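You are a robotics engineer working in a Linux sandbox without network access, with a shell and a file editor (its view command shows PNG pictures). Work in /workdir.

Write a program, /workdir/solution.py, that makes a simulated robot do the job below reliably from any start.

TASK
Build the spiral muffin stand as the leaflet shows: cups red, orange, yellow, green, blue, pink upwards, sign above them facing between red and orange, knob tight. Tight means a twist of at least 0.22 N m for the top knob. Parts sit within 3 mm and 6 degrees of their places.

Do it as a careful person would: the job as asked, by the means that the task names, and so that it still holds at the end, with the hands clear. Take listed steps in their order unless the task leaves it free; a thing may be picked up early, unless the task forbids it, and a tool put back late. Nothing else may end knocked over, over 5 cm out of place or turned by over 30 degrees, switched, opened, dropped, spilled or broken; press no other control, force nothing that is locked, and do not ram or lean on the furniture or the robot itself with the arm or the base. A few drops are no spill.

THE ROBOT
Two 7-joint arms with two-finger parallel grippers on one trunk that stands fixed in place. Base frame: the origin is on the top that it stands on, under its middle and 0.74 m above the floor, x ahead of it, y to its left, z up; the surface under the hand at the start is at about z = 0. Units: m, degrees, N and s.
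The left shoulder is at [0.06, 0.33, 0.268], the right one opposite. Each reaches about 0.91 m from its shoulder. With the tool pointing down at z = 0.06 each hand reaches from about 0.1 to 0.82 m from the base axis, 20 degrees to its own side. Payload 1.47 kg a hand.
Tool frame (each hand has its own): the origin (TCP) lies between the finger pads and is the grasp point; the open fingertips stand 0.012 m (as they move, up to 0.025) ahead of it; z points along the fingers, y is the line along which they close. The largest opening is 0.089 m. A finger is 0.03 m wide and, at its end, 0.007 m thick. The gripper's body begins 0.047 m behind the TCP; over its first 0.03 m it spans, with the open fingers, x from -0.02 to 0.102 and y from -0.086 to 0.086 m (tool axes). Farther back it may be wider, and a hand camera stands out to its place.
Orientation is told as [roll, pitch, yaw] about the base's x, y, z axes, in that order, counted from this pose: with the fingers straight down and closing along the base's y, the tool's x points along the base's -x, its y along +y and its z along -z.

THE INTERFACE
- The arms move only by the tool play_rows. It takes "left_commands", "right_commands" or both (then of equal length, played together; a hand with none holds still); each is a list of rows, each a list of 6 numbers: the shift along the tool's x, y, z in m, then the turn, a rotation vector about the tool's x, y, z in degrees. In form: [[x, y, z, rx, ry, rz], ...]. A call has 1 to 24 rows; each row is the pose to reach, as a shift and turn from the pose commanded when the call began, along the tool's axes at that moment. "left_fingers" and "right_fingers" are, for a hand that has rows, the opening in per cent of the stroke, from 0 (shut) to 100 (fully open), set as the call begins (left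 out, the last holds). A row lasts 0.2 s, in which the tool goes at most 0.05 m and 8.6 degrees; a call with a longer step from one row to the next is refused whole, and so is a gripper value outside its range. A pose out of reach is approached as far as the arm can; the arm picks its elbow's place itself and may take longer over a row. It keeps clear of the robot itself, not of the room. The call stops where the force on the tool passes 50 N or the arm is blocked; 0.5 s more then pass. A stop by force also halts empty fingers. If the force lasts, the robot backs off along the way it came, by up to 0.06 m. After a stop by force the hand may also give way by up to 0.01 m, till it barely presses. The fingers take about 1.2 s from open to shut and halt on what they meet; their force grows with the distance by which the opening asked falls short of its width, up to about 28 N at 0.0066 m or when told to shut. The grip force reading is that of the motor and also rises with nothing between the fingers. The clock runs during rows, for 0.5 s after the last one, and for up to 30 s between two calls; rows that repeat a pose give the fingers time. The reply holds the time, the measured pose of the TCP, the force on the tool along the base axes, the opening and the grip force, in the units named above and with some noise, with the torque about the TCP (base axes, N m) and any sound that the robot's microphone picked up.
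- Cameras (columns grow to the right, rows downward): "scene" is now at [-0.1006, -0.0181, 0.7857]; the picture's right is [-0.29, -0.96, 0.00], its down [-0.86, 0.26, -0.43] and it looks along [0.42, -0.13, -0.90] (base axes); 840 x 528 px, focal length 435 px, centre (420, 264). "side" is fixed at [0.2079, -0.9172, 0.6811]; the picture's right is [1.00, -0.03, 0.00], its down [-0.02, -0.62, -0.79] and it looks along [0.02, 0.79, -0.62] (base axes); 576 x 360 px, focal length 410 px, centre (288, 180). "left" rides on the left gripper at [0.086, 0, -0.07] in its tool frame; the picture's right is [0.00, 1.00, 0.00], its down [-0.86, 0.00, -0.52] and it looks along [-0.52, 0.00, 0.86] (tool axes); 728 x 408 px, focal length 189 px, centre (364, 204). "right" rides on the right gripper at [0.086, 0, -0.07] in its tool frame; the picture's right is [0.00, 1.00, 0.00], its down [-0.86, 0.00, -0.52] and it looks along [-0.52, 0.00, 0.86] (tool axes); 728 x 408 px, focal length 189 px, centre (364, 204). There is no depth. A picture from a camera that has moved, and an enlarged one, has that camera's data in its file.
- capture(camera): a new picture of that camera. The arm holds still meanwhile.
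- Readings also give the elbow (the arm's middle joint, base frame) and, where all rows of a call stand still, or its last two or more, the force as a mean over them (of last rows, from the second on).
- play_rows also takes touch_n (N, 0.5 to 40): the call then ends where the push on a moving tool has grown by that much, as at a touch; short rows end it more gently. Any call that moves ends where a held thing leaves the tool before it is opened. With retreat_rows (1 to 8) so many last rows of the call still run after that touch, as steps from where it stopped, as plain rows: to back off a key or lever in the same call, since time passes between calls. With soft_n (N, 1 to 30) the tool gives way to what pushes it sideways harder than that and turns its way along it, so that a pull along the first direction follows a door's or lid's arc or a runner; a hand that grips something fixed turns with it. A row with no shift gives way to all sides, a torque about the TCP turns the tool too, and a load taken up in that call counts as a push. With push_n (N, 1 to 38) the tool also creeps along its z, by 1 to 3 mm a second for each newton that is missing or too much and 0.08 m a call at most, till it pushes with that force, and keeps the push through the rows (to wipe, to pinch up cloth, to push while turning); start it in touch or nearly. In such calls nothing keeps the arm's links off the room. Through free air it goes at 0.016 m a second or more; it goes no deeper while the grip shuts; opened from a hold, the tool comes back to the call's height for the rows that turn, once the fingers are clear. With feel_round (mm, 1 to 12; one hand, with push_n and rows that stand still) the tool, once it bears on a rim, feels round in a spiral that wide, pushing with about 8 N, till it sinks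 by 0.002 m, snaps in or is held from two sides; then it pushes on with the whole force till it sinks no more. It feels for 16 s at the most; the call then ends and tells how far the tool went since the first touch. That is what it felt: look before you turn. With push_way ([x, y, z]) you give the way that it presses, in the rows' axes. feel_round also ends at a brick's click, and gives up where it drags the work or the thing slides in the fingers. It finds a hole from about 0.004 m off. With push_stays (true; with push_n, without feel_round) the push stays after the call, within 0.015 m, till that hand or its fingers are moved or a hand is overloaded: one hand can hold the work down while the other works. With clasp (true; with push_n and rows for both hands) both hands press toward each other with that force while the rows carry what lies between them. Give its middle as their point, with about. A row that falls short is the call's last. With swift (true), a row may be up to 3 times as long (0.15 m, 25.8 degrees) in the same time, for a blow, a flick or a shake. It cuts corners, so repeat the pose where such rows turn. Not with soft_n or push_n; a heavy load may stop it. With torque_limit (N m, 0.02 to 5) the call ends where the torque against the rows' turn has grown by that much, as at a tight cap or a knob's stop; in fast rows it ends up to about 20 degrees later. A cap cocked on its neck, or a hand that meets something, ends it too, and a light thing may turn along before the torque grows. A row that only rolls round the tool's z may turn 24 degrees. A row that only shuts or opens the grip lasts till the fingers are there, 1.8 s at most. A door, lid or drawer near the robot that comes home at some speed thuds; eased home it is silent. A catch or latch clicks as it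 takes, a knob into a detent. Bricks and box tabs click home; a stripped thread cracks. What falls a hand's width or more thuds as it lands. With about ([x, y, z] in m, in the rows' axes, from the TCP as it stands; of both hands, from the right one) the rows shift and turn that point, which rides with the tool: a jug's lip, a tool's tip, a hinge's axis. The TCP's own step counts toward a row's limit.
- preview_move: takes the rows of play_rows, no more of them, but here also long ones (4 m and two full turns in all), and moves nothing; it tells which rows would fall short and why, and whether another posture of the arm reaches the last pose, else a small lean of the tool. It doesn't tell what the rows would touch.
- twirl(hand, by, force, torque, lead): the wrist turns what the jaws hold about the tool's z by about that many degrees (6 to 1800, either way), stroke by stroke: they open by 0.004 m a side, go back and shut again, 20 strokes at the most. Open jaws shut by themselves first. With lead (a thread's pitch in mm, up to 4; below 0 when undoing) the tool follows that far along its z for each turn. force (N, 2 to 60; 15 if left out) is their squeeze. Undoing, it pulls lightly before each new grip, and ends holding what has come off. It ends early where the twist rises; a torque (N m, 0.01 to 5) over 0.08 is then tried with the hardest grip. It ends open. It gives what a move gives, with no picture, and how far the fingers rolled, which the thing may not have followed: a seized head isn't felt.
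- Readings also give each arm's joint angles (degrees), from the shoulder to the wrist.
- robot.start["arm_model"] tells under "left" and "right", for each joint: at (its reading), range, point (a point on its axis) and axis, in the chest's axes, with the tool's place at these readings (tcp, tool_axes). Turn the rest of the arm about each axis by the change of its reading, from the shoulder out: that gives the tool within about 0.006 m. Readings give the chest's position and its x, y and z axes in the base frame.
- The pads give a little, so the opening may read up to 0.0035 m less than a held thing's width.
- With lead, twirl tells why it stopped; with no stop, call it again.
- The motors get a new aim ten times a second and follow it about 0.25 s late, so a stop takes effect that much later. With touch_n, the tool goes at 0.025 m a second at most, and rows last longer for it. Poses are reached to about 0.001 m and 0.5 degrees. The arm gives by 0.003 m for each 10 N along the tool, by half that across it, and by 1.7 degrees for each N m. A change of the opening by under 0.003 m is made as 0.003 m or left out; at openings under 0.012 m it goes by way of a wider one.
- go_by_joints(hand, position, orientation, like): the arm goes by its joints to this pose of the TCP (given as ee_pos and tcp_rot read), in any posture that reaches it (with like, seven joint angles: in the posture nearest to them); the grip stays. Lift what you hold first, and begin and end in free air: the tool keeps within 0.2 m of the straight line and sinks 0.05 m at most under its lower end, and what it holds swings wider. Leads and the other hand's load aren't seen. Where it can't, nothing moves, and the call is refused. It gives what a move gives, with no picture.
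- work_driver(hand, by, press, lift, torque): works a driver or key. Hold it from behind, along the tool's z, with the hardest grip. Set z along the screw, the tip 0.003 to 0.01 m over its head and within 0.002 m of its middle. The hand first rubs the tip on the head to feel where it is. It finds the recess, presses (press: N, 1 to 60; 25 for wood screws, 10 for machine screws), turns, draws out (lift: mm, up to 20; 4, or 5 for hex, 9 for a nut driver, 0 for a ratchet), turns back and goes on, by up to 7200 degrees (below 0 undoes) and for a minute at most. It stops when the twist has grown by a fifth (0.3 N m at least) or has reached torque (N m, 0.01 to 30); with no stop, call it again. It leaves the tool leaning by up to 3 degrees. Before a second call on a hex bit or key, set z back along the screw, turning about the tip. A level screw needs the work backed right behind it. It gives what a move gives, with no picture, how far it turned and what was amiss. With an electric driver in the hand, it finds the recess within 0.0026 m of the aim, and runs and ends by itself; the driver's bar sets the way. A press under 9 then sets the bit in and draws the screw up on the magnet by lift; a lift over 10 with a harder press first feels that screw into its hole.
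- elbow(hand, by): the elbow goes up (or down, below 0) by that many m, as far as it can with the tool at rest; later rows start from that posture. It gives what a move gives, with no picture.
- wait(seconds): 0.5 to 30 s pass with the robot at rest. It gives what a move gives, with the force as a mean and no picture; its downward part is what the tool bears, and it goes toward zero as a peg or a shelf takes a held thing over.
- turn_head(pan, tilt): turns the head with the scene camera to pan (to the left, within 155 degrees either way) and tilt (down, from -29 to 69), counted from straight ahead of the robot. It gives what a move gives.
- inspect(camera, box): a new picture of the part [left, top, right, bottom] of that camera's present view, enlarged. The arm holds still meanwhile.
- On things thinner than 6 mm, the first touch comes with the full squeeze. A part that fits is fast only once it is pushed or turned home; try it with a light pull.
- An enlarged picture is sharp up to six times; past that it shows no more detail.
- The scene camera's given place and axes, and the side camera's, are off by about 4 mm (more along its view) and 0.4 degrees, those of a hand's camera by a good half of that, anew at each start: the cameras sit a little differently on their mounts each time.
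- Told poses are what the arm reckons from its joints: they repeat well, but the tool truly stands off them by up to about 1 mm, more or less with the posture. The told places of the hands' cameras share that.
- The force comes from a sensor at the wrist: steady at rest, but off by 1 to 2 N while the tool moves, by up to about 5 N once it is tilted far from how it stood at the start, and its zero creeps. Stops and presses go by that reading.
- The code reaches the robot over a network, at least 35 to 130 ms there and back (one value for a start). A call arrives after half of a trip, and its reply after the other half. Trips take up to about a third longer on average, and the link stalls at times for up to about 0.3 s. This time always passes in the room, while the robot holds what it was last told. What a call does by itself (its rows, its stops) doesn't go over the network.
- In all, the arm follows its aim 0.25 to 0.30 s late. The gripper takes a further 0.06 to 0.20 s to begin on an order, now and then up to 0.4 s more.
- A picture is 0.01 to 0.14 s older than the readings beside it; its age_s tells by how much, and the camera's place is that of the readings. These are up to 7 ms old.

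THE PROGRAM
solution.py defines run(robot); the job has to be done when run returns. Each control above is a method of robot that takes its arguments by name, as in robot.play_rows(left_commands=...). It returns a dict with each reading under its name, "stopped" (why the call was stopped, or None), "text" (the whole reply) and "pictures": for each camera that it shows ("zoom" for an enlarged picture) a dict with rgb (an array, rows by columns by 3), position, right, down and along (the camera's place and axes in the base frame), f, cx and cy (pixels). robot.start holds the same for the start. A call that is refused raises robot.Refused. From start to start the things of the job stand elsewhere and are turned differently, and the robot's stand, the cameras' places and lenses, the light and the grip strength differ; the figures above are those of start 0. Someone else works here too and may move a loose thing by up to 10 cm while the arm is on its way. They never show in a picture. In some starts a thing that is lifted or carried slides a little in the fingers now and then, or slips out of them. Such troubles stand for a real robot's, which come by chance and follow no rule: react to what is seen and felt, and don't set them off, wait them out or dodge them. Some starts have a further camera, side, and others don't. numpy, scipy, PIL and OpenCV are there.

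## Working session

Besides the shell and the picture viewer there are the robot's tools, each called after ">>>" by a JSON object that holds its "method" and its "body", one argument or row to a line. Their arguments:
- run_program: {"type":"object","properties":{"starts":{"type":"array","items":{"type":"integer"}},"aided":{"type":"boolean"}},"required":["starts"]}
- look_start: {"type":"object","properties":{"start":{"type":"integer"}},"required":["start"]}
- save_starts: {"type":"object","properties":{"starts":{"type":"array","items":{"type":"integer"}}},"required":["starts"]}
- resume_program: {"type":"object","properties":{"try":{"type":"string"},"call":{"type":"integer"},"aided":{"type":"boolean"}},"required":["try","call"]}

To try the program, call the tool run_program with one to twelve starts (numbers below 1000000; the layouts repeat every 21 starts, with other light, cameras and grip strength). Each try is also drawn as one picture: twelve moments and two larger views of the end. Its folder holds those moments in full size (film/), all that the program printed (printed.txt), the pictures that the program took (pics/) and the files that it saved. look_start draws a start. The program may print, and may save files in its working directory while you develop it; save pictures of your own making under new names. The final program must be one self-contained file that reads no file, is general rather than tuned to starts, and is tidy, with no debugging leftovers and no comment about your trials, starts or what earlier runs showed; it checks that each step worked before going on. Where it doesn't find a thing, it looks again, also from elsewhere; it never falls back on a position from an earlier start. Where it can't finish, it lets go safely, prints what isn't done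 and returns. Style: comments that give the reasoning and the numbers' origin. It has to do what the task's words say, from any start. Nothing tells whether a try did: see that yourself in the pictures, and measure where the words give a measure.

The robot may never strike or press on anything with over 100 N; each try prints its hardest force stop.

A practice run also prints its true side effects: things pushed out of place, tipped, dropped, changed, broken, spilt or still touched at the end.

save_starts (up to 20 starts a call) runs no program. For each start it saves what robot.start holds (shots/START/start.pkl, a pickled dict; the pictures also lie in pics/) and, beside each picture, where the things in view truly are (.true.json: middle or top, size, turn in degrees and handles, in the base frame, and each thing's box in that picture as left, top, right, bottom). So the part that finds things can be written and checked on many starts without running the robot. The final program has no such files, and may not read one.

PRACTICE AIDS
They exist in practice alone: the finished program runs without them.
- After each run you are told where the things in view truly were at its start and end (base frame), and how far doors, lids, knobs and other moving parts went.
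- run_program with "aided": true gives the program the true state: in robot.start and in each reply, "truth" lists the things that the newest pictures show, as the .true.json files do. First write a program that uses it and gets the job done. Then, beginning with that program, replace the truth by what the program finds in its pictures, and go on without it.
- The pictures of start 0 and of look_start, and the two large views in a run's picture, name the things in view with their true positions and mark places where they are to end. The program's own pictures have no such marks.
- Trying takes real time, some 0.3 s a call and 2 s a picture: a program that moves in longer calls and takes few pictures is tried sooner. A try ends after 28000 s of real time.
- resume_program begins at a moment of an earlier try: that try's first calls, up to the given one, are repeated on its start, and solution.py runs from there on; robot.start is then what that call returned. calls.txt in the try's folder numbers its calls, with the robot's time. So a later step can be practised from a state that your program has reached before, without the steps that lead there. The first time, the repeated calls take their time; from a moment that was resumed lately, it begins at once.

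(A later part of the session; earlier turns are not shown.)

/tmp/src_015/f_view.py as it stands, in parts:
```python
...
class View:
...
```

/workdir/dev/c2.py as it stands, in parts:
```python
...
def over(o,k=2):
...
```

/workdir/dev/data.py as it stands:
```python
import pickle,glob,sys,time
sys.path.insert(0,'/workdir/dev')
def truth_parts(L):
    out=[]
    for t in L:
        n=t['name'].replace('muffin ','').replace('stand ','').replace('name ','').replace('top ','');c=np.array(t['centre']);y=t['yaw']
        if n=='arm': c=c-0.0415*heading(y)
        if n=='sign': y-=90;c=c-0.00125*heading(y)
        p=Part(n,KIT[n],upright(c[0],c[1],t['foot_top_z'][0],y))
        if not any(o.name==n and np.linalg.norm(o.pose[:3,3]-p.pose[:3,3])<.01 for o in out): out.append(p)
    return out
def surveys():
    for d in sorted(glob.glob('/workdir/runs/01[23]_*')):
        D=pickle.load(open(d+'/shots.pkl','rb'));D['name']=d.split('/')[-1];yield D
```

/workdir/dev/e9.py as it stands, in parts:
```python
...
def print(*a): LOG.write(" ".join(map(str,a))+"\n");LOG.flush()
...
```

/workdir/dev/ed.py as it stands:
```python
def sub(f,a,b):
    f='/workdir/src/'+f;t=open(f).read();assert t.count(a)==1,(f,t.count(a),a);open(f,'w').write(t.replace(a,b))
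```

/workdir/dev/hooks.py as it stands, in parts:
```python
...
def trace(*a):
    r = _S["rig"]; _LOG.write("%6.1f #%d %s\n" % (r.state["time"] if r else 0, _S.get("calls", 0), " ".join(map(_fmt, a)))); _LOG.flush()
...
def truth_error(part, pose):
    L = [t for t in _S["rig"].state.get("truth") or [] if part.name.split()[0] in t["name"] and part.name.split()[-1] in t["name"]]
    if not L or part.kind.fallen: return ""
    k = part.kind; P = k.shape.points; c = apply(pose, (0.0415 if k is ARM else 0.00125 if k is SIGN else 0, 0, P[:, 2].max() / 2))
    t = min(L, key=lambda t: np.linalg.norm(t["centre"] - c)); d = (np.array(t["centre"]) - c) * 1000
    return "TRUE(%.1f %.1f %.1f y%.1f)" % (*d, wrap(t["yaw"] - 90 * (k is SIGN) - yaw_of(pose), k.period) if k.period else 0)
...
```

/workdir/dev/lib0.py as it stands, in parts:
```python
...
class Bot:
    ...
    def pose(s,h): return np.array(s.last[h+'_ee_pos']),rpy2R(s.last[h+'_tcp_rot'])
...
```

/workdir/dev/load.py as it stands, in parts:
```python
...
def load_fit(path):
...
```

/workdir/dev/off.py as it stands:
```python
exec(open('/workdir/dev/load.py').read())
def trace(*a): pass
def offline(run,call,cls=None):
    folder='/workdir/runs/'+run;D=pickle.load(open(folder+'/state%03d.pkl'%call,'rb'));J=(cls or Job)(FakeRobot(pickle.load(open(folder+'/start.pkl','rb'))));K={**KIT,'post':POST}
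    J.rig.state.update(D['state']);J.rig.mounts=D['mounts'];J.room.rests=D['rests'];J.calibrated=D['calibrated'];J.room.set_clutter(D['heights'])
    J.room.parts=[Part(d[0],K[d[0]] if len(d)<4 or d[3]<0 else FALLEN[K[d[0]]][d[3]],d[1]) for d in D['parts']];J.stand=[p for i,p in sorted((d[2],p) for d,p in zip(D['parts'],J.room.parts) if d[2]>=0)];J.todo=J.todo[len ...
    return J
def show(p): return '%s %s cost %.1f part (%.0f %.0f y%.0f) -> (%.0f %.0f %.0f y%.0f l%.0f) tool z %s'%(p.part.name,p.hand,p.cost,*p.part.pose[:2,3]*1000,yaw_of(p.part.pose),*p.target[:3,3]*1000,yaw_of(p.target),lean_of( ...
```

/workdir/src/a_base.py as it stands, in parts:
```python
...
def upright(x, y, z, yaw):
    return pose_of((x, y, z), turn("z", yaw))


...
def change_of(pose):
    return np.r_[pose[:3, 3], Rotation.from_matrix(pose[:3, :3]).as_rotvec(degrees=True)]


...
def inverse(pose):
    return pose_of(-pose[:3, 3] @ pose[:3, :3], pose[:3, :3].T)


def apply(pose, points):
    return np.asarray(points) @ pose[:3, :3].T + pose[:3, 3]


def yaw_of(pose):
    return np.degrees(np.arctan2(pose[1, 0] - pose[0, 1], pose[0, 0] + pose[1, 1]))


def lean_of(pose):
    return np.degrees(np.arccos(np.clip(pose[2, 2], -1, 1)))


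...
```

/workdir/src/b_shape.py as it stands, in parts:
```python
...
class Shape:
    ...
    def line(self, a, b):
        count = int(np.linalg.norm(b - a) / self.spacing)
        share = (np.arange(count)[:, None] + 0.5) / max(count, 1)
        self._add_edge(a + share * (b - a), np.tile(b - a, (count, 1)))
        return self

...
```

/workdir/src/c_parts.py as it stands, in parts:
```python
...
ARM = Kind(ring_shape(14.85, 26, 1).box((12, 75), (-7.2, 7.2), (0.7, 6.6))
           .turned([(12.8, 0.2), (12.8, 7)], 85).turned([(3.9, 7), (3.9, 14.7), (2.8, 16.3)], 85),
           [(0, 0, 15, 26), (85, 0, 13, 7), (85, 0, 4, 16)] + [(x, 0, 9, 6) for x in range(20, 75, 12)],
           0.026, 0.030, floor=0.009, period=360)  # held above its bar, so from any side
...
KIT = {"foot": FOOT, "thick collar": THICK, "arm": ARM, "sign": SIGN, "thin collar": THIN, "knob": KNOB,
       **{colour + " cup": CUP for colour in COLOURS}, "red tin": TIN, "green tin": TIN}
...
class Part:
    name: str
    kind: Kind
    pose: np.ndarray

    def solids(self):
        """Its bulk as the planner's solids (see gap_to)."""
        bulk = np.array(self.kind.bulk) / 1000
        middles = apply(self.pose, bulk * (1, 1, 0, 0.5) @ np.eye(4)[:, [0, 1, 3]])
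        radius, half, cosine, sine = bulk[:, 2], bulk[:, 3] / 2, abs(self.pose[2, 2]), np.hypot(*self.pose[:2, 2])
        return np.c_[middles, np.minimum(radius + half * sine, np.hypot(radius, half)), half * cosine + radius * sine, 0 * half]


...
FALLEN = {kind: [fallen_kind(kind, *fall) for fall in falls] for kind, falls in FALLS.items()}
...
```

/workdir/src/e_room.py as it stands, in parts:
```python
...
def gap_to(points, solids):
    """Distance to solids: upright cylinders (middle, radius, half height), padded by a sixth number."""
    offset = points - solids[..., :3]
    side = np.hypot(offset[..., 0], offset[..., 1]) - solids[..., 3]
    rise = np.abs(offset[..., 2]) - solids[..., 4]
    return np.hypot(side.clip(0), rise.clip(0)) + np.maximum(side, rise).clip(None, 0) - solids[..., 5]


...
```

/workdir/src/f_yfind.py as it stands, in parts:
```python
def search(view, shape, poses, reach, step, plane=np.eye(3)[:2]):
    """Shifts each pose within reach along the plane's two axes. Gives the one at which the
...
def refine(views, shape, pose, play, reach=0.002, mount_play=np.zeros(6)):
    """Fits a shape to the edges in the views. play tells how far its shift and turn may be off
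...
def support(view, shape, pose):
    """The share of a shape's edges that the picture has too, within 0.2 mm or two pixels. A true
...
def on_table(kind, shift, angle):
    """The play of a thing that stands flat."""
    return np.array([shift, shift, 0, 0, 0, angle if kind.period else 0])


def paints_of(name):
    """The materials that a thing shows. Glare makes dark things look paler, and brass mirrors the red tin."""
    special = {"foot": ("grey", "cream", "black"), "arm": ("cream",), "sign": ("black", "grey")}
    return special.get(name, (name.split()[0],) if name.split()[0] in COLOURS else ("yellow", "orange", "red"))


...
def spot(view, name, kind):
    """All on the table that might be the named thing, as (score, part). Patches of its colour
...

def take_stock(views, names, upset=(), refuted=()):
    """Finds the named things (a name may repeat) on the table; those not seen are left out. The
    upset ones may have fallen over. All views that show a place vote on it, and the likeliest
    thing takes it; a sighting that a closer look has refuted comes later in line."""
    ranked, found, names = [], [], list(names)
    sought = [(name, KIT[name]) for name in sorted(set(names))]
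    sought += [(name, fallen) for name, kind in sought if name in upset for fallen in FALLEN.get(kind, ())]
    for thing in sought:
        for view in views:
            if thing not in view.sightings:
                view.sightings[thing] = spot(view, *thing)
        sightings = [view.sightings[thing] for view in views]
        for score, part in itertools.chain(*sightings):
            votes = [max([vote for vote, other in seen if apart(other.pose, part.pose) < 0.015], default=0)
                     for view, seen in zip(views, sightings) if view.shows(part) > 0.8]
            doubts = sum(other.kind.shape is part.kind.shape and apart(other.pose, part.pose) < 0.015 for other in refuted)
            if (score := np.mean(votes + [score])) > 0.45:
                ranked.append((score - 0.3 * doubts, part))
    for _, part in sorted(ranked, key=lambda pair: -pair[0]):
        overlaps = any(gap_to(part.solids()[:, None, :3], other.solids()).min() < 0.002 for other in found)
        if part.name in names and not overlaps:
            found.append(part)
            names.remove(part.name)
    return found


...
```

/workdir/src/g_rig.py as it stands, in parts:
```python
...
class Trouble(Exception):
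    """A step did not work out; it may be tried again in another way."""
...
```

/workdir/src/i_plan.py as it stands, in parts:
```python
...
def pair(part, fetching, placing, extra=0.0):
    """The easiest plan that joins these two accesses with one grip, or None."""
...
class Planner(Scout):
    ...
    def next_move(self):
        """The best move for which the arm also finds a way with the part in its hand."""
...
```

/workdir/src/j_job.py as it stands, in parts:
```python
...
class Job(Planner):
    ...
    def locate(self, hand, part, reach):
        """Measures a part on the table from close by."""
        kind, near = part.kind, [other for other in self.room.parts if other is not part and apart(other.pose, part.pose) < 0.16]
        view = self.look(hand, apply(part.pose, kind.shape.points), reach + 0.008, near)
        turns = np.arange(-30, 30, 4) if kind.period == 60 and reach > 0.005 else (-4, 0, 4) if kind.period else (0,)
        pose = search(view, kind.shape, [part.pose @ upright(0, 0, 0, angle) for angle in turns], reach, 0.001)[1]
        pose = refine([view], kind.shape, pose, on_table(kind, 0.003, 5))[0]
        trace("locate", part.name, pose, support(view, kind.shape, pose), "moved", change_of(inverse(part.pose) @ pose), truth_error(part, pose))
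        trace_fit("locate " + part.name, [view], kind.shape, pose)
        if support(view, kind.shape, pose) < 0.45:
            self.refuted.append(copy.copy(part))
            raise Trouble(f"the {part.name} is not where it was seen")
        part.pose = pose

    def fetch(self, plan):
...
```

```bash
cd /workdir; cat > dev/h15.py <<'E'
exec(open('/workdir/dev/load.py').read())
import glob,sys,json,collections
from multiprocessing import Pool
cv2.setNumThreads(1)
def view_of(f,wood=None):
    J=json.load(open(f));J={k:np.array(v) if isinstance(v,list) else v for k,v in J.items()};J['rgb']=cv2.imread(f[:-5]+'.png')[...,::-1].copy()
    return View(J,'left',wood=wood)
def one(f):
    v=view_of(f);out=[]
    for name in NAMES:
        k=KIT[name];S=[(s,p,i-1) for i,kind in enumerate([k]+FALLEN[k]) for s,p in spot(v,name,kind)]
        S.sort(key=lambda t:-t[0]);used=[]
        for s,p,i in S:
            if s<0.5 or any(gap_to(p.solids()[:,None,:3],o.solids()).min()<0.002 for o in used): continue
            used.append(p)
            sc=[max([t for t,q,j in S if j==n and gap_to(q.solids()[:,None,:3],p.solids()).min()<0.002],default=0) for n in range(-1,len(FALLEN[k]))]
            out.append((name,f.split('/')[-3][:3]+'/'+f.split('/')[-3][9:]+'/'+f.split('/')[-1][:3],(p.pose[:2,3]*1000).round().tolist(),np.round(sc,2).tolist()))
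    return out
NAMES=sys.argv[2].split(',')
F=[f for r in sys.argv[1].split(',') for f in sorted(glob.glob('/workdir/runs/'+r+'*/pics/*zoom.json')) if json.load(open(f))['position'][2]>0.5]
print(len(F))
R=sum(Pool(2).map(one,F),[]);pickle.dump(R,open('/tmp/h15.pkl','wb'))
for n in NAMES:
    L=[r for r in R if r[0]==n];d=np.array([max(r[3][1:])-r[3][0] for r in L])
    print(n,len(L),'fallen minus upright pct',np.percentile(d,[10,50,75,90,97]).round(2))
    for r,x in zip(L,d):
        if x>0.05: print('  ',*r[1:])
E
time python dev/h15.py 039_start37,039_start48,039_start50,039_start51,038_start36,038_start32 arm
```

```text
81
arm 185 fallen minus upright pct [-0.19 -0.04  0.04  0.08  0.1 ]
   039/37/078 [292.0, -369.0] [0.77, 0.34, 0.35, 0.87]
   039/37/320 [292.0, -369.0] [0.77, 0.29, 0.34, 0.87]
   039/37/344 [292.0, -369.0] [0.78, 0.31, 0.33, 0.87]
   039/37/369 [292.0, -369.0] [0.76, 0.31, 0.36, 0.87]
   039/37/403 [292.0, -369.0] [0.78, 0.32, 0.35, 0.87]
   039/48/073 [324.0, -79.0] [0.77, 0.33, 0.37, 0.85]
   039/48/520 [392.0, 282.0] [0.17, 0.61, 0.32, 0.47]
   039/50/040 [288.0, 50.0] [0.8, 0.37, 0.36, 0.87]
   039/50/072 [274.0, -236.0] [0.8, 0.38, 0.36, 0.86]
   039/50/254 [274.0, -237.0] [0.79, 0.36, 0.34, 0.87]
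   039/50/370 [274.0, -237.0] [0.79, 0.36, 0.33, 0.87]
   039/50/385 [274.0, -237.0] [0.79, 0.37, 0.35, 0.87]
   039/50/399 [274.0, -237.0] [0.8, 0.35, 0.33, 0.87]
   039/50/413 [274.0, -237.0] [0.8, 0.37, 0.34, 0.87]
   039/50/427 [273.0, -237.0] [0.78, 0.35, 0.34, 0.87]
   039/50/441 [274.0, -237.0] [0.8, 0.37, 0.31, 0.87]
   039/50/455 [274.0, -237.0] [0.79, 0.36, 0.34, 0.87]
   039/51/042 [205.0, -67.0] [0.78, 0.28, 0.28, 0.85]
   039/51/105 [205.0, -67.0] [0.8, 0.38, 0.26, 0.86]
   038/36/075 [216.0, -40.0] [0.75, 0.27, 0.42, 0.8]
   038/36/110 [216.0, -41.0] [0.74, 0.33, 0.42, 0.82]
   038/36/381 [424.0, 196.0] [0.27, 0.34, 0.09, 0.54]
   038/36/411 [486.0, 128.0] [0.71, 0.26, 0.42, 0.85]
   038/36/461 [552.0, -108.0] [0.2, 0.29, 0.71, 0.42]
   038/36/502 [115.0, 465.0] [0.79, 0.32, 0.38, 0.85]
   038/32/041 [258.0, 82.0] [0.74, 0.41, 0.36, 0.84]
   038/32/162 [258.0, 82.0] [0.76, 0.42, 0.36, 0.85]
   038/32/203 [258.0, 82.0] [0.75, 0.42, 0.38, 0.84]
   038/32/210 [305.0, -228.0] [0.74, 0.31, 0.41, 0.79]
   038/32/213 [485.0, -94.0] [0.78, 0.24, 0.43, 0.84]
real	7m16.814s
user	10m12.650s
sys	0m1.233s
```

```bash
cd /workdir; python - <<'E'
import pickle
R=pickle.load(open('/tmp/h15.pkl','rb'))
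for r in R:
    if r[1].startswith('039/48') and int(r[1][-3:])>380 or r[1].startswith('038/36') and int(r[1][-3:])>330: print(r[1:])
E
grep -e "fallen \[(" -e TROUBLE -e "locate" runs/038_start36/log.txt | cut -c1-170 | head -50
```

```text
('039/48/443', [143.0, -177.0], [0.72, 0.29, 0.29, 0.76])
('039/48/483', [514.0, -79.0], [0.77, 0.37, 0.31, 0.82])
('039/48/520', [392.0, 282.0], [0.17, 0.61, 0.32, 0.47])
('039/48/571', [559.0, -9.0], [0.8, 0.25, 0.29, 0.81])
('038/36/381', [114.0, 470.0], [0.74, 0.4, 0.37, 0.7])
('038/36/381', [424.0, 196.0], [0.27, 0.34, 0.09, 0.54])
('038/36/411', [486.0, 128.0], [0.71, 0.26, 0.42, 0.85])
('038/36/411', [113.0, 469.0], [0.77, 0.3, 0.36, 0.71])
('038/36/452', [114.0, 469.0], [0.76, 0.38, 0.38, 0.68])
('038/36/461', [552.0, -108.0], [0.2, 0.29, 0.71, 0.42])
('038/36/485', [113.0, 469.0], [0.75, 0.4, 0.36, 0.7])
('038/36/502', [115.0, 465.0], [0.79, 0.32, 0.38, 0.85])
('038/36/518', [581.0, -337.0], [0.79, 0.34, 0.24, 0.69])
 113.4 #84 locate thick collar <250.5 303.1 0.0 y169.7 l0.0> 0.967 moved [1.34 0.01 0.00 mm 0.00 0.00 9.68] 
 116.0 #86 locate thick collar <254.1 302.3 0.0 y165.8 l0.0> 0.009756 moved [-3.65 0.14 0.00 mm 0.00 0.00 -3.93] 
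 116.0 #86 TROUBLE the thick collar is not where it was seen
 169.9 #110 locate thick collar <263.4 240.9 0.0 y-133.7 l0.0> 0.8868 moved [3.19 0.11 0.00 mm 0.00 0.00 6.21] 
 173.1 #112 locate thick collar <263.4 240.8 0.0 y-133.5 l0.0> 0.6923 moved [0.08 0.09 0.00 mm 0.00 0.00 0.18] 
 243.7 #160 locate arm <214.6 -39.8 0.0 y-135.4 l0.0> 0.8719 moved [0.78 0.43 0.00 mm 0.00 0.00 -0.19] 
 245.9 #162 locate arm <214.6 -39.9 0.0 y-135.2 l0.0> 0.9487 moved [0.02 0.00 0.00 mm 0.00 0.00 0.14] 
 309.4 #205 locate arm <480.0 -113.7 0.0 y51.8 l0.0> 0.829 moved [-2.15 -0.27 0.00 mm 0.00 0.00 0.45] 
 311.6 #207 locate arm <480.5 -114.4 0.0 y51.9 l0.0> 0.8289 moved [-0.25 -0.78 0.00 mm 0.00 0.00 0.07] 
 376.6 #253 locate arm <384.3 235.1 0.0 y106.3 l0.0> 0.8132 moved [-0.72 2.46 0.00 mm 0.00 0.00 0.25] 
 378.7 #255 locate arm <384.3 235.2 0.0 y106.2 l0.0> 0.814 moved [0.14 0.01 0.00 mm 0.00 0.00 -0.03] 
 444.2 #302 locate arm <204.3 224.6 0.0 y179.3 l0.0> 0.7551 moved [0.91 0.67 0.00 mm 0.00 0.00 -0.25] 
 446.4 #304 locate arm <204.7 224.5 0.0 y179.4 l0.0> 0.7266 moved [-0.33 0.09 0.00 mm 0.00 0.00 0.13] 
 502.4 #347 locate arm <467.9 253.6 0.0 y107.7 l0.0> 0.8251 moved [0.09 0.86 0.00 mm 0.00 0.00 0.09] 
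 504.6 #349 locate arm <467.9 253.6 0.0 y107.7 l0.0> 0.8446 moved [0.00 -0.01 0.00 mm 0.00 0.00 -0.04] 
 511.9 #353 TROUBLE the left arm was stopped on its way: stopped (left hand): the held thing left the tool; the commanded pose is now the measured one
 522.6 #364 stock 2 views; missing [] errors [] fallen [('arm', 2, '<427.8 193.5 0.0 y133.4 l0.0>')]
 545.7 #370 locate arm <432.2 185.9 0.0 y133.9 l0.0> 0.4751 moved [-8.51 2.04 0.00 mm 0.00 0.00 0.50] 
 547.9 #372 locate arm <432.7 185.0 0.0 y133.9 l0.0> 0.4871 moved [-0.97 0.21 0.00 mm 0.00 0.00 -0.06] 
 552.4 #374 TROUBLE the fingers did not close on the arm
 577.7 #394 stock 2 views; missing [] errors [] fallen [('arm', 2, '<491.3 126.4 0.0 y-45.8 l0.0>')]
 596.1 #402 locate arm <489.2 125.4 0.0 y-45.4 l0.0> 0.9459 moved [-0.82 -2.21 0.00 mm 0.00 0.00 0.34] 
 598.1 #404 locate arm <489.0 125.4 0.0 y-45.4 l0.0> 0.9369 moved [-0.11 -0.18 0.00 mm 0.00 0.00 -0.00] 
 651.1 #438 stock 3 views; missing [] errors [] fallen [('arm', 1, '<553.7 -105.4 0.0 y-64.3 l0.0>')]
 668.6 #444 locate arm <552.8 -105.8 0.0 y-64.0 l0.0> 0.7668 moved [-0.02 -0.98 0.00 mm 0.00 0.00 0.23] 
 670.5 #446 locate arm <552.7 -105.7 0.0 y-63.9 l0.0> 0.7332 moved [-0.16 -0.02 0.00 mm 0.00 0.00 0.10] 
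 681.2 #452 TROUBLE the right arm was stopped on its way: stopped (right hand): the held thing left the tool; the commanded pose is now the measured one
 809.0 #500 locate arm <583.9 -338.3 0.0 y-24.5 l0.0> 0.8565 moved [-1.07 -1.20 0.00 mm 0.00 0.00 0.10] 
 811.1 #502 locate arm <583.9 -338.0 0.0 y-24.5 l0.0> 0.8378 moved [-0.13 0.27 0.00 mm 0.00 0.00 -0.07] 
 873.9 #549 locate arm <114.3 467.6 0.0 y92.6 l0.0> 0.85 moved [-0.50 -0.75 0.00 mm 0.00 0.00 0.25] 
 876.1 #551 locate arm <114.0 467.4 0.0 y92.7 l0.0> 0.8558 moved [-0.13 0.27 0.00 mm 0.00 0.00 0.05] 
 925.1 #590 locate red cup <308.6 -191.5 0.0 y0.0 l0.0> 0.9064 moved [0.26 -0.80 0.00 mm 0.00 0.00 0.00] 
 927.3 #592 locate red cup <308.5 -191.8 0.0 y0.0 l0.0> 0.8167 moved [-0.07 -0.28 0.00 mm 0.00 0.00 0.00] 
 983.3 #630 locate orange cup <463.1 417.7 0.0 y-105.0 l0.0> 0.9215 moved [-0.95 0.28 0.00 mm 0.00 0.00 0.00] 
 985.4 #632 locate orange cup <463.2 417.5 0.0 y-105.0 l0.0> 0.8874 moved [0.14 0.12 0.00 mm 0.00 0.00 0.00] 
1047.3 #676 locate yellow cup <456.8 -202.9 0.0 y-30.0 l0.0> 0.8538 moved [-0.54 -2.51 0.00 mm 0.00 0.00 0.00] 
1049.5 #678 locate yellow cup <456.7 -203.1 0.0 y-30.0 l0.0> 0.804 moved [0.06 -0.25 0.00 mm 0.00 0.00 0.00] 
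1105.5 #720 locate green cup <189.9 432.2 0.0 y135.0 l0.0> 0.8152 moved [1.83 1.64 0.00 mm 0.00 0.00 0.00] 
1107.5 #722 locate green cup <189.9 431.8 0.0 y135.0 l0.0> 0.7816 moved [-0.30 0.23 0.00 mm 0.00 0.00 0.00] 
1154.8 #759 locate blue cup <179.7 -213.6 0.0 y75.0 l0.0> 0.9064 moved [-0.25 -0.25 0.00 mm 0.00 0.00 0.00] 
1156.8 #761 locate blue cup <179.6 -213.7 0.0 y75.0 l0.0> 0.7967 moved [-0.18 0.01 0.00 mm 0.00 0.00 0.00] 
1204.1 #799 locate pink cup <328.9 391.7 0.0 y-165.0 l0.0> 0.8974 moved [1.54 1.73 0.00 mm 0.00 0.00 0.00] 
1206.4 #801 locate pink cup <328.7 391.5 0.0 y-165.0 l0.0> 0.8648 moved [0.32 0.11 0.00 mm 0.00 0.00 0.00] 
1253.4 #848 locate sign <400.4 -67.6 0.0 y122.7 l0.0> 0.8695 moved [-0.30 0.39 0.00 mm 0.00 0.00 0.45] 
1255.7 #850 locate sign <400.4 -67.6 0.0 y122.7 l0.0> 0.8425 moved [0.06 0.04 0.00 mm 0.00 0.00 0.01] 
1323.8 #912 locate thin collar <294.6 482.0 0.0 y-114.3 l0.0> 0.7421 moved [0.07 -1.19 0.00 mm 0.00 0.00 5.85] 
1326.5 #914 locate thin collar <294.5 482.0 0.0 y-115.4 l0.0> 0.5368 moved [-0.01 -0.07 0.00 mm 0.00 0.00 -1.12] 
1363.7 #947 locate knob <305.5 -60.6 0.0 y165.0 l0.0> 0.885 moved [0.15 -0.90 0.00 mm 0.00 0.00 0.00] 
1366.1 #949 locate knob <305.3 -60.7 0.0 y165.0 l0.0> 0.7826 moved [0.20 0.18 0.00 mm 0.00 0.00 0.00] 
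```

```bash
cd /workdir; cat dev/ed.py; python - <<'E'
exec(open('/workdir/dev/ed.py').read())
sub('c_parts.py','''    kind: Kind
    pose: np.ndarray

    def solids''','''    kind: Kind
    pose: np.ndarray
    rivals: tuple = ()  # other ways in which it might be lying there, as seen from afar

    def solids''')
sub('f_yfind.py','''def take_stock(views, names, upset=(), refuted=()):
    """Finds the named things (a name may repeat) on the table; those not seen are left out. The
    upset ones may have fallen over. All views that show a place vote on it, and the likeliest
    thing takes it; a sighting that a closer look has refuted comes later in line."""
''','''def overlap(one, other):
    return gap_to(one.solids()[:, None, :3], other.solids()).min() < 0.002


def take_stock(views, names, upset=(), refuted=()):
    """Finds the named things (a name may repeat) on the table; those not seen are left out. The
    upset ones may have fallen over. All views that show a place vote on it, and the likeliest
    thing takes it. A sighting that a closer look has refuted comes later in line, and so does a
    fallen one: from above, an upright arm passes for an overturned one, with up to 0.1 more."""
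''')
sub('f_yfind.py','''                ranked.append((score - 0.3 * doubts, part))
    for _, part in sorted(ranked, key=lambda pair: -pair[0]):
        overlaps = any(gap_to(part.solids()[:, None, :3], other.solids()).min() < 0.002 for other in found)
        if part.name in names and not overlaps:
            found.append(part)
''','''                ranked.append((score - 0.3 * doubts - 0.15 * bool(part.kind.fallen), part))
    ranked = [part for _, part in sorted(ranked, key=lambda pair: -pair[0])]
    for part in ranked:
        if part.name in names and not any(overlap(part, other) for other in found):
            part.rivals = [other for other in ranked if other.name == part.name and other.kind is not part.kind and overlap(part, other)]
            found.append(part)
''')
sub('f_yfind.py','''def paints_of(name):''','''def fit_lying(view, part, reach):
    """Fits a part on the table in a close view; gives the score and the pose. Its height is left a
    little free: a hand may stand 1.5 mm off its told height, which a slanting view makes into 3 mm."""
    kind = part.kind
    turns = np.arange(-30, 30, 4) if kind.period == 60 and reach > 0.005 else (-4, 0, 4) if kind.period else (0,)
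    pose = search(view, kind.shape, [part.pose @ upright(0, 0, 0, angle) for angle in turns], reach, 0.001)[1]
    pose = refine([view], kind.shape, pose, on_table(kind, 0.003, 5) + (0, 0, 0.001, 0, 0, 0))[0]
    return support(view, kind.shape, pose), pose


def paints_of(name):''')
sub('j_job.py','''        """Measures a part on the table from close by."""
''','''        """Measures a part on the table from close by, where it also shows which way up it lies."""
''')
sub('j_job.py','''        turns = np.arange(-30, 30, 4) if kind.period == 60 and reach > 0.005 else (-4, 0, 4) if kind.period else (0,)
        pose = search(view, kind.shape, [part.pose @ upright(0, 0, 0, angle) for angle in turns], reach, 0.001)[1]
        pose = refine([view], kind.shape, pose, on_table(kind, 0.003, 5))[0]
        trace("locate", part.name, pose, support(view, kind.shape, pose), "moved", change_of(inverse(part.pose) @ pose), truth_error(part, pose))
''','''        score, pose = fit_lying(view, part, reach)
        needed = max([0.45] + [fit_lying(view, rival, reach)[0] - 0.05 for rival in part.rivals])
        trace("locate", part.name, pose, score, "needed", needed, "moved", change_of(inverse(part.pose) @ pose), truth_error(part, pose))
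''')
sub('j_job.py','''        if support(view, kind.shape, pose) < 0.45:
            self.refuted.append(copy.copy(part))
            raise Trouble(f"the {part.name} is not where it was seen")
        part.pose = pose
''','''        if score < needed:
            self.refuted.append(copy.copy(part))
            raise Trouble(f"the {part.name} does not lie as it was seen")
        part.pose, part.rivals = pose, ()
''')
E
cat > dev/h16.py <<'E'
# rival test in close views: upright against upside down, for arms
exec(open('/workdir/dev/load.py').read())
import glob,sys
from multiprocessing import Pool
cv2.setNumThreads(1)
UD=FALLEN[ARM][2]
def one(f):
    if pickle.load(open(f,'rb'))['tag']!='locate arm': return
    D=load_fit(f);v=D['views'][0];P=D['pose'];rel=D['shape'].members[0][1]
    full=P@rel;hub=apply(full,(0,0,.013));end=apply(full,(.085,0,.003));yaw=np.degrees(np.arctan2(*(end-hub)[1::-1]))
    up=Part('arm',ARM,upright(*hub[:2],0,yaw));ud=Part('arm',UD,upright(*hub[:2],0,yaw+180))
    return f.split('/')[-2]+'/'+f[-7:-4],round(lean_of(rel)),round(fit_lying(v,up,.012)[0],2),round(fit_lying(v,ud,.012)[0],2)
R=list(filter(None,Pool(2).map(one,[f for r in sys.argv[1].split(',') for f in sorted(glob.glob('/workdir/runs/'+r+'*/fit*.pkl'))])))
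A=np.array([r[1:] for r in R]);m=A[:,0]==0
print(len(R),'upright',np.percentile(A[m,1],[0,5,50]),'as upside down',np.percentile(A[m,2],[50,95,100]))
for r in R:
    if r[1] or r[2]-r[3]<0.1: print(r)
E
python dev/h16.py 039,038_start36
```

```text
def sub(f,a,b):
    f='/workdir/src/'+f;t=open(f).read();assert t.count(a)==1,(f,t.count(a),a);open(f,'w').write(t.replace(a,b))
178 upright [0.03 0.76 0.88] as upside down [0.31 0.52 0.66]
('039_start37/046', 0, np.float64(0.1), np.float64(0.18))
('039_start37/049', 172, np.float64(0.88), np.float64(0.53))
('039_start37/052', 172, np.float64(0.85), np.float64(0.52))
('039_start37/055', 172, np.float64(0.44), np.float64(0.6))
('039_start37/056', 172, np.float64(0.35), np.float64(0.54))
('039_start48/052', 0, np.float64(0.03), np.float64(0.08))
('039_start48/066', 172, np.float64(0.86), np.float64(0.75))
('039_start48/067', 172, np.float64(0.77), np.float64(0.78))
('039_start48/071', 172, np.float64(0.81), np.float64(0.95))
('039_start48/072', 172, np.float64(0.76), np.float64(0.94))
('039_start48/075', 90, np.float64(0.26), np.float64(0.46))
('039_start48/076', 90, np.float64(0.19), np.float64(0.47))
('039_start50/038', 0, np.float64(0.09), np.float64(0.12))
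('039_start52/051', 0, np.float64(0.11), np.float64(0.08))
('039_start52/068', 0, np.float64(0.76), np.float64(0.66))
('038_start36/060', 172, np.float64(0.35), np.float64(0.44))
('038_start36/061', 172, np.float64(0.28), np.float64(0.45))
('038_start36/065', 172, np.float64(0.68), np.float64(0.69))
('038_start36/066', 172, np.float64(0.64), np.float64(0.71))
('038_start36/071', 90, np.float64(0.23), np.float64(0.21))
('038_start36/072', 90, np.float64(0.17), np.float64(0.19))
```

```bash
cd /workdir; cat > /tmp/t.py <<'E'
exec(open('/workdir/dev/off.py').read())
import time
for call in (231,328):
    J=offline('039_start50',call)
    for p in J.room.parts:
        if p.kind.fallen: p.pose=upright(*p.pose[:2,3],0,yaw_of(p.pose)+180);p.kind=ARM
    t=time.time()
    try: print(call,show(J.next_move()),time.time()-t)
    except Trouble as e: print(call,e)
E
python /tmp/t.py
```

```text
231 arm right cost 1.9 part (458 2 y-104) -> (290 -99 92 y90 l0) tool z [ 0.31  0.53 -0.79] 2.800999402999878
328 arm right cost 3.7 part (276 -237 y-73) -> (290 -100 144 y-150 l0) tool z [-0.4  -0.47 -0.79] 1.8879716396331787
```

```bash
cd /workdir; cut -c1-200 runs/039_start34/log.txt | grep -v -e route -e spiral -e "swing off" | awk '$1>335 && $1<500' | head -70; for h in left right; do cat runs/039_start*/log.txt | awk -v h=$h '/PLAN/{cur=($0 ~ " " h " ")} cur && /in hand/' | sed 's/.*in hand [a-z ]*\[//; s/mm//; s/\]//' | awk -v h=$h '{n++; for(i=1;i<=7;i++){s[i]+=$i;q[i]+=$i*$i}} END{printf "%s n=%d ",h,n; for(i=1;i<=7;i++) printf "%.2f±%.2f ",s[i]/n,sqrt(q[i]/n-(s[i]/n)^2); print ""}'; done
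```

```text
 335.5 #242   feel 0.09429 [-0.6 0 0.3] [-0.03 0.04 0.04]
 336.5 #243   feel 0.09299 [0.1 0 -0.4] [-0.02 0.04 0.03]
 337.5 #244   feel 0.09199 [-0.1 0.1 -0.3] [-0.05 0 0.03]
 338.5 #245   feel 0.09109 [-0.3 0 0.8] [-0.05 -0.01 0.02]
 339.5 #246   feel 0.09109 [-0.9 -0.5 3.4] [-0.03 0.02 0.03]
 340.5 #247   feel 0.09109 [-1 -0.4 3.3] [-0.03 0.01 0.03]
 341.6 #248   feel 0.09107 [0.2 -0.4 2.8] [-0.03 -0.03 0.01]
 344.4 #251 seat arm [-0.20 -0.02 -0.26 mm 0.00 1.49 -0.45] 0.8391 
 347.1 #252 PLAN arm left 1.851 <190.1 -180.4 0.0 y-92.4 l0.0> grasp [-0.3957 -0.4716 -0.788]
 362.0 #262 locate arm <190.1 -179.7 0.0 y-92.5 l0.0> 0.9274 moved [-0.76 -0.07 0.00 mm 0.00 0.00 -0.13] 
 364.2 #264 locate arm <190.1 -179.4 0.0 y-92.5 l0.0> 0.9523 moved [-0.32 0.03 0.00 mm 0.00 0.00 -0.01] 
 369.4 #266 gripped 0.0296 27.9 [0.2 0.2 -0.1] off [-0.27 0.93 0.58 mm 0.21 0.00 0.15]
 376.5 #273 in hand arm [0.05 -0.01 -0.55 mm -0.05 -0.13 0.24] 0.8418 0.0296 
 379.6 #275 in hand arm [0.07 -0.11 -0.02 mm -0.02 0.01 0.12] 0.8516 0.0296 
 379.6 #275 line up arm [0.01 0.00 0.04 mm 0.00 0.00 -0.04] 0.8293 0.8581
 385.3 #278   run 0.2281 [0.3 -0.2 -0.2] [-0.03 0.01 -0.01] 
 386.3 #279   feel 0.2259 [0.2 -0.2 -0.1] [-0.03 0 -0.03]
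 387.3 #280   feel 0.2248 [-0.3 -0.5 0.5] [-0.01 0.03 0]
 388.3 #281   feel 0.2234 [-1.7 0.1 2.1] [-0.02 0.06 -0.01]
 389.4 #282   feel 0.2209 [-0.1 -0.2 -0.5] [-0.04 0.05 -0.02]
 390.4 #283   feel 0.2188 [0.2 -0.1 0.4] [-0.02 0.01 -0.02]
 391.4 #284   feel 0.2176 [0.4 0.3 2.6] [-0.01 0 -0.03]
 392.6 #285   run 0.2136 [0.3 -0.4 -2.2] [-0.08 0.07 -0.07] touch
 393.6 #286   feel 0.2137 [-0.9 2.4 0.5] [0.02 0.08 -0.05]
 394.6 #287   feel 0.2135 [-1.3 2.3 4] [0.06 0.1 -0.03]
 395.6 #288   feel 0.2133 [-1.7 3.9 8.2] [0.11 0.09 -0.03]
 395.6 #288 TROUBLE the arm sticks on the post
 414.6 #299   run 0.001007 [0 0.1 -0.2] [-0.05 0.05 -0.02] touch
 445.2 #321 stock 4 views; missing [] errors [] fallen []
 445.2 #321 PLAN arm left 1.642 <558.6 439.2 0.0 y4.1 l0.0> grasp [-0.1069 -0.6063 -0.788]
 467.6 #328 locate arm <560.1 440.5 0.0 y3.8 l0.0> 0.9292 moved [1.52 1.20 0.00 mm 0.00 0.00 -0.26] 
 469.7 #330 locate arm <559.8 440.4 0.0 y3.9 l0.0> 0.9403 moved [-0.23 -0.01 0.00 mm 0.00 0.00 0.07] 
 474.1 #332 gripped 0.0296 28.1 [0.3 0.3 -0.1] off [0.15 -0.05 -0.24 mm -0.00 0.40 -0.01]
 486.5 #342 in hand arm [-0.42 0.33 -0.27 mm -0.25 -0.36 1.78] 0.8033 0.0291 
 489.6 #344 in hand arm [-0.29 -0.22 0.02 mm -0.02 -0.07 0.17] 0.8731 0.0291 
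 489.6 #344 line up arm [0.16 0.20 -0.26 mm 0.00 0.00 0.12] 0.8557 0.9124
 495.3 #347   run 0.2276 [-0.2 0.1 -0.2] [-0.02 0 -0.01] 
 496.3 #348   feel 0.2255 [-0.1 0.3 0.1] [-0.06 0.01 -0.01]
 497.3 #349   feel 0.2237 [-0.1 0.2 0.1] [-0.04 0.01 -0.02]
 498.3 #350   feel 0.2211 [-0.3 -0.2 -0.2] [0.01 -0.01 -0.01]
 499.3 #351   feel 0.2192 [0 0 -0.2] [-0.02 0.01 -0.01]
left n=124 0.07±0.29 -0.02±0.11 -0.09±0.25 -0.00±0.04 0.05±0.14 0.01±0.18 0.87±0.06 
right n=208 0.02±0.37 -0.02±0.13 -0.15±0.50 0.03±0.36 0.07±0.38 0.01±0.10 0.87±0.06 
```

```bash
cd /workdir; cat build.py; for f in src/*.py; do awk -v f=$f 'length>120 && !/^ *trace/ {print f":"NR": "length}' $f; done | wc -l; for f in src/*.py; do awk -v f=$(basename $f) 'length>120 && !/^ *trace/ {print f":"NR":"$0}' $f; done
```

```text
import sys,glob,re
text=''.join(open(f).read() for f in sorted(glob.glob('/workdir/src/*.py')))
if sys.argv[1:2]==['final']:
    text=''.join(l for l in text.splitlines(True) if not re.match(r'\s*trace(_\w+)?\(',l))
else:
    text+=open('/workdir/dev/hooks.py').read()+''.join(open(f).read() for f in sys.argv[2:])
compile(text,'solution.py','exec');open('/workdir/solution.py','w').write(text);print(text.count('\n'),'lines')
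36
b_shape.py:15:        self.points, self.rounded = np.r_[self.points, points / 1000], np.r_[self.rounded, np.full(len(points), rounded)]
c_parts.py:73:        return np.c_[middles, np.minimum(radius + half * sine, np.hypot(radius, half)), half * cosine + radius * sine, 0 * half]
c_parts.py:84:        return np.any([shape.hides(apply(inverse(pose), points), apply(inverse(pose), eye)) for shape, pose in self.members], 0)
c_parts.py:136:             ((37, 80), (-8, 8), (-130, -95)), ((-15, 15), (-55, 55), (-175, -152)), ((-38, 38), (-38, 38), (-240, -152))]
e_room.py:166:            costs = np.maximum(costs, self.posture_costs(hand, joints, opening, None if loads is None else loads[index]))
e_room.py:173:        """Whether the links stay clear of the room and the load as the arm goes straight to the goal from where it stands."""
e_room.py:188:            room, robot = np.minimum(self.hand_gaps(hand, tools, opening, load), self.link_gaps(hand, joints, opening, load))
e_room.py:218:            return [stem + [way[last]] for stem, way, last in zip(stems, ways, reached) if last > 6 and abs(way[last, 1]) > BENT]
f_yfind.py:40:            moved = [view.pixels(apply(relative(view, change + 0.01 * play * (np.arange(12) == i)), points)) for i in free]
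f_yfind.py:67:    pivots = [frame @ pose_of(axes=turn("y", angle)) for angle in (range(-32, 33, 2) if kind in (ARM, ARM_END) else (0,))]
f_yfind.py:114:    shares = view.painted(paints_of(part.name), apply(pose, tops)).mean(), bare.sum() / (len(bare) + 1), view.shows(part)
f_yfind.py:118:        middle, rim = (np.median(sample(view.colours, view.project(apply(pose, RING * r + kind.height * UP))[None])[0, :, 0])
f_yfind.py:166:            doubts = sum(other.kind.shape is part.kind.shape and apart(other.pose, part.pose) < 0.015 for other in refuted)
f_yfind.py:172:            part.rivals = [other for other in ranked if other.name == part.name and other.kind is not part.kind and overlap(part, other)]
g_rig.py:78:        self.call("play_rows", **{hand + "_commands": [[0.0] * 6], hand + "_fingers": min(100.0, 100 * opening / STROKE)})
h_eyes.py:95:            space = np.minimum(np.linalg.norm(balls - self.stand[0].pose[:2, 3], axis=2), np.abs(balls[..., 1]) + 0.1).min(1)
h_eyes.py:107:        tools = np.array([pose_of(eye - turned @ self.rig.eyes[hand][:3, 3], turned) for eye, turned in zip(eyes, axes)])
h_eyes.py:147:            for views, tilt, eye, (height, radius) in ((far, 0, (0.09, 0.39), (0.17, 0.085)), (near, 30, (0.11, 0.34), (0.22, 0.03))):
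h_eyes.py:157:        for views, shape, reach in ((far, FOOT.shape, 0.012), (far, stand, 0.003), (far + near, stand, 0.003), (far + near, stand, 0.0015)):
h_eyes.py:163:                pose = max(turns, key=lambda turned: sum(search(view, upper, [turned], 0.003, 0.0007)[0] for view in far + near))
h_eyes.py:184:            lost = [part.pose[:2, 3] - (0, middle) for part in self.room.parts if part.name in names and part not in self.stand
i_plan.py:95:    costs = fetching.costs[:, :, None] + placing.costs[:, None] + np.where(same, np.abs(grips[:, 1]) / 100 + (grips[:, 2] == STEEP), np.inf)
i_plan.py:121:        coming = [Part(name, KIT[name], frame @ place) for step, (name, place) in enumerate(STEPS[:count]) if step in self.todo]
i_plan.py:179:            with self.foreseen(count, [*gone, *(other for other in self.loose if TURNS[other.name] < TURNS[part.name])]):
i_plan.py:186:        places = np.array([upright(x, y, 0, yaw) for x in np.arange(0.16, 0.58, 0.04) for y in np.arange(-0.52, 0.53, 0.04)
i_plan.py:189:        around = np.r_[self.room.solids(), self.room.trunk, [(*middle, 0, PEG_OUT + 0.06, 0, 0)]] + (0, 0, 0, 0.03, 0.3, 0)
i_plan.py:241:        best = np.argmax(np.where(free > min(free[0] - 0.001, 0.01), space.clip(None, 0.09) + 0.3 * free.clip(None, 0.03), -1))
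j_job.py:73:        kind, near = part.kind, [other for other in self.room.parts if other is not part and apart(other.pose, part.pose) < 0.16]
j_job.py:145:            views[-1].blockers += [(other.kind.shape, other.pose) for other in (*self.stand, part) if other not in marks]
j_job.py:203:                self.room.barred[self.load.hand].append(shifted(self.rig.tool(self.load.hand), (seat - part.pose[2, 3]) * UP))
j_job.py:237:            rig.glide(hand, upright(*home[:3, 3] + height * UP, yaw_of(rig.tool(hand) @ inverse(home))) @ pose_of(axes=home[:3, :3]))
j_job.py:257:        play = (0.001, 0.001, 0.002, 2, 2, 0) if part.kind is CUP else (0.0003, 0.0003, 0.002, 0, 0.5, 2 * bool(part.kind.period))
j_job.py:274:        hand = next((hand for hand in sorted(self.calibrated) if cups and self.place_camera(hand, [eye] * len(axes), axes)), None)
j_job.py:276:            view = self.look(hand, apply(cup.pose, CUP.shape.points), 0.01, [part for part in self.stand if part is not cup])
j_job.py:277:            pose = refine([view], CUP.shape, search(view, CUP.shape, [cup.pose], 0.004, 0.001)[1], np.array([0.001, 0.001, 0.002, 0, 0, 0]))[0]
j_job.py:311:            (costs, entries), (onward, _) = (self.room.visits(hand, place @ grasps, 0.08, opening_for(POST), spared=self.stand)
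```

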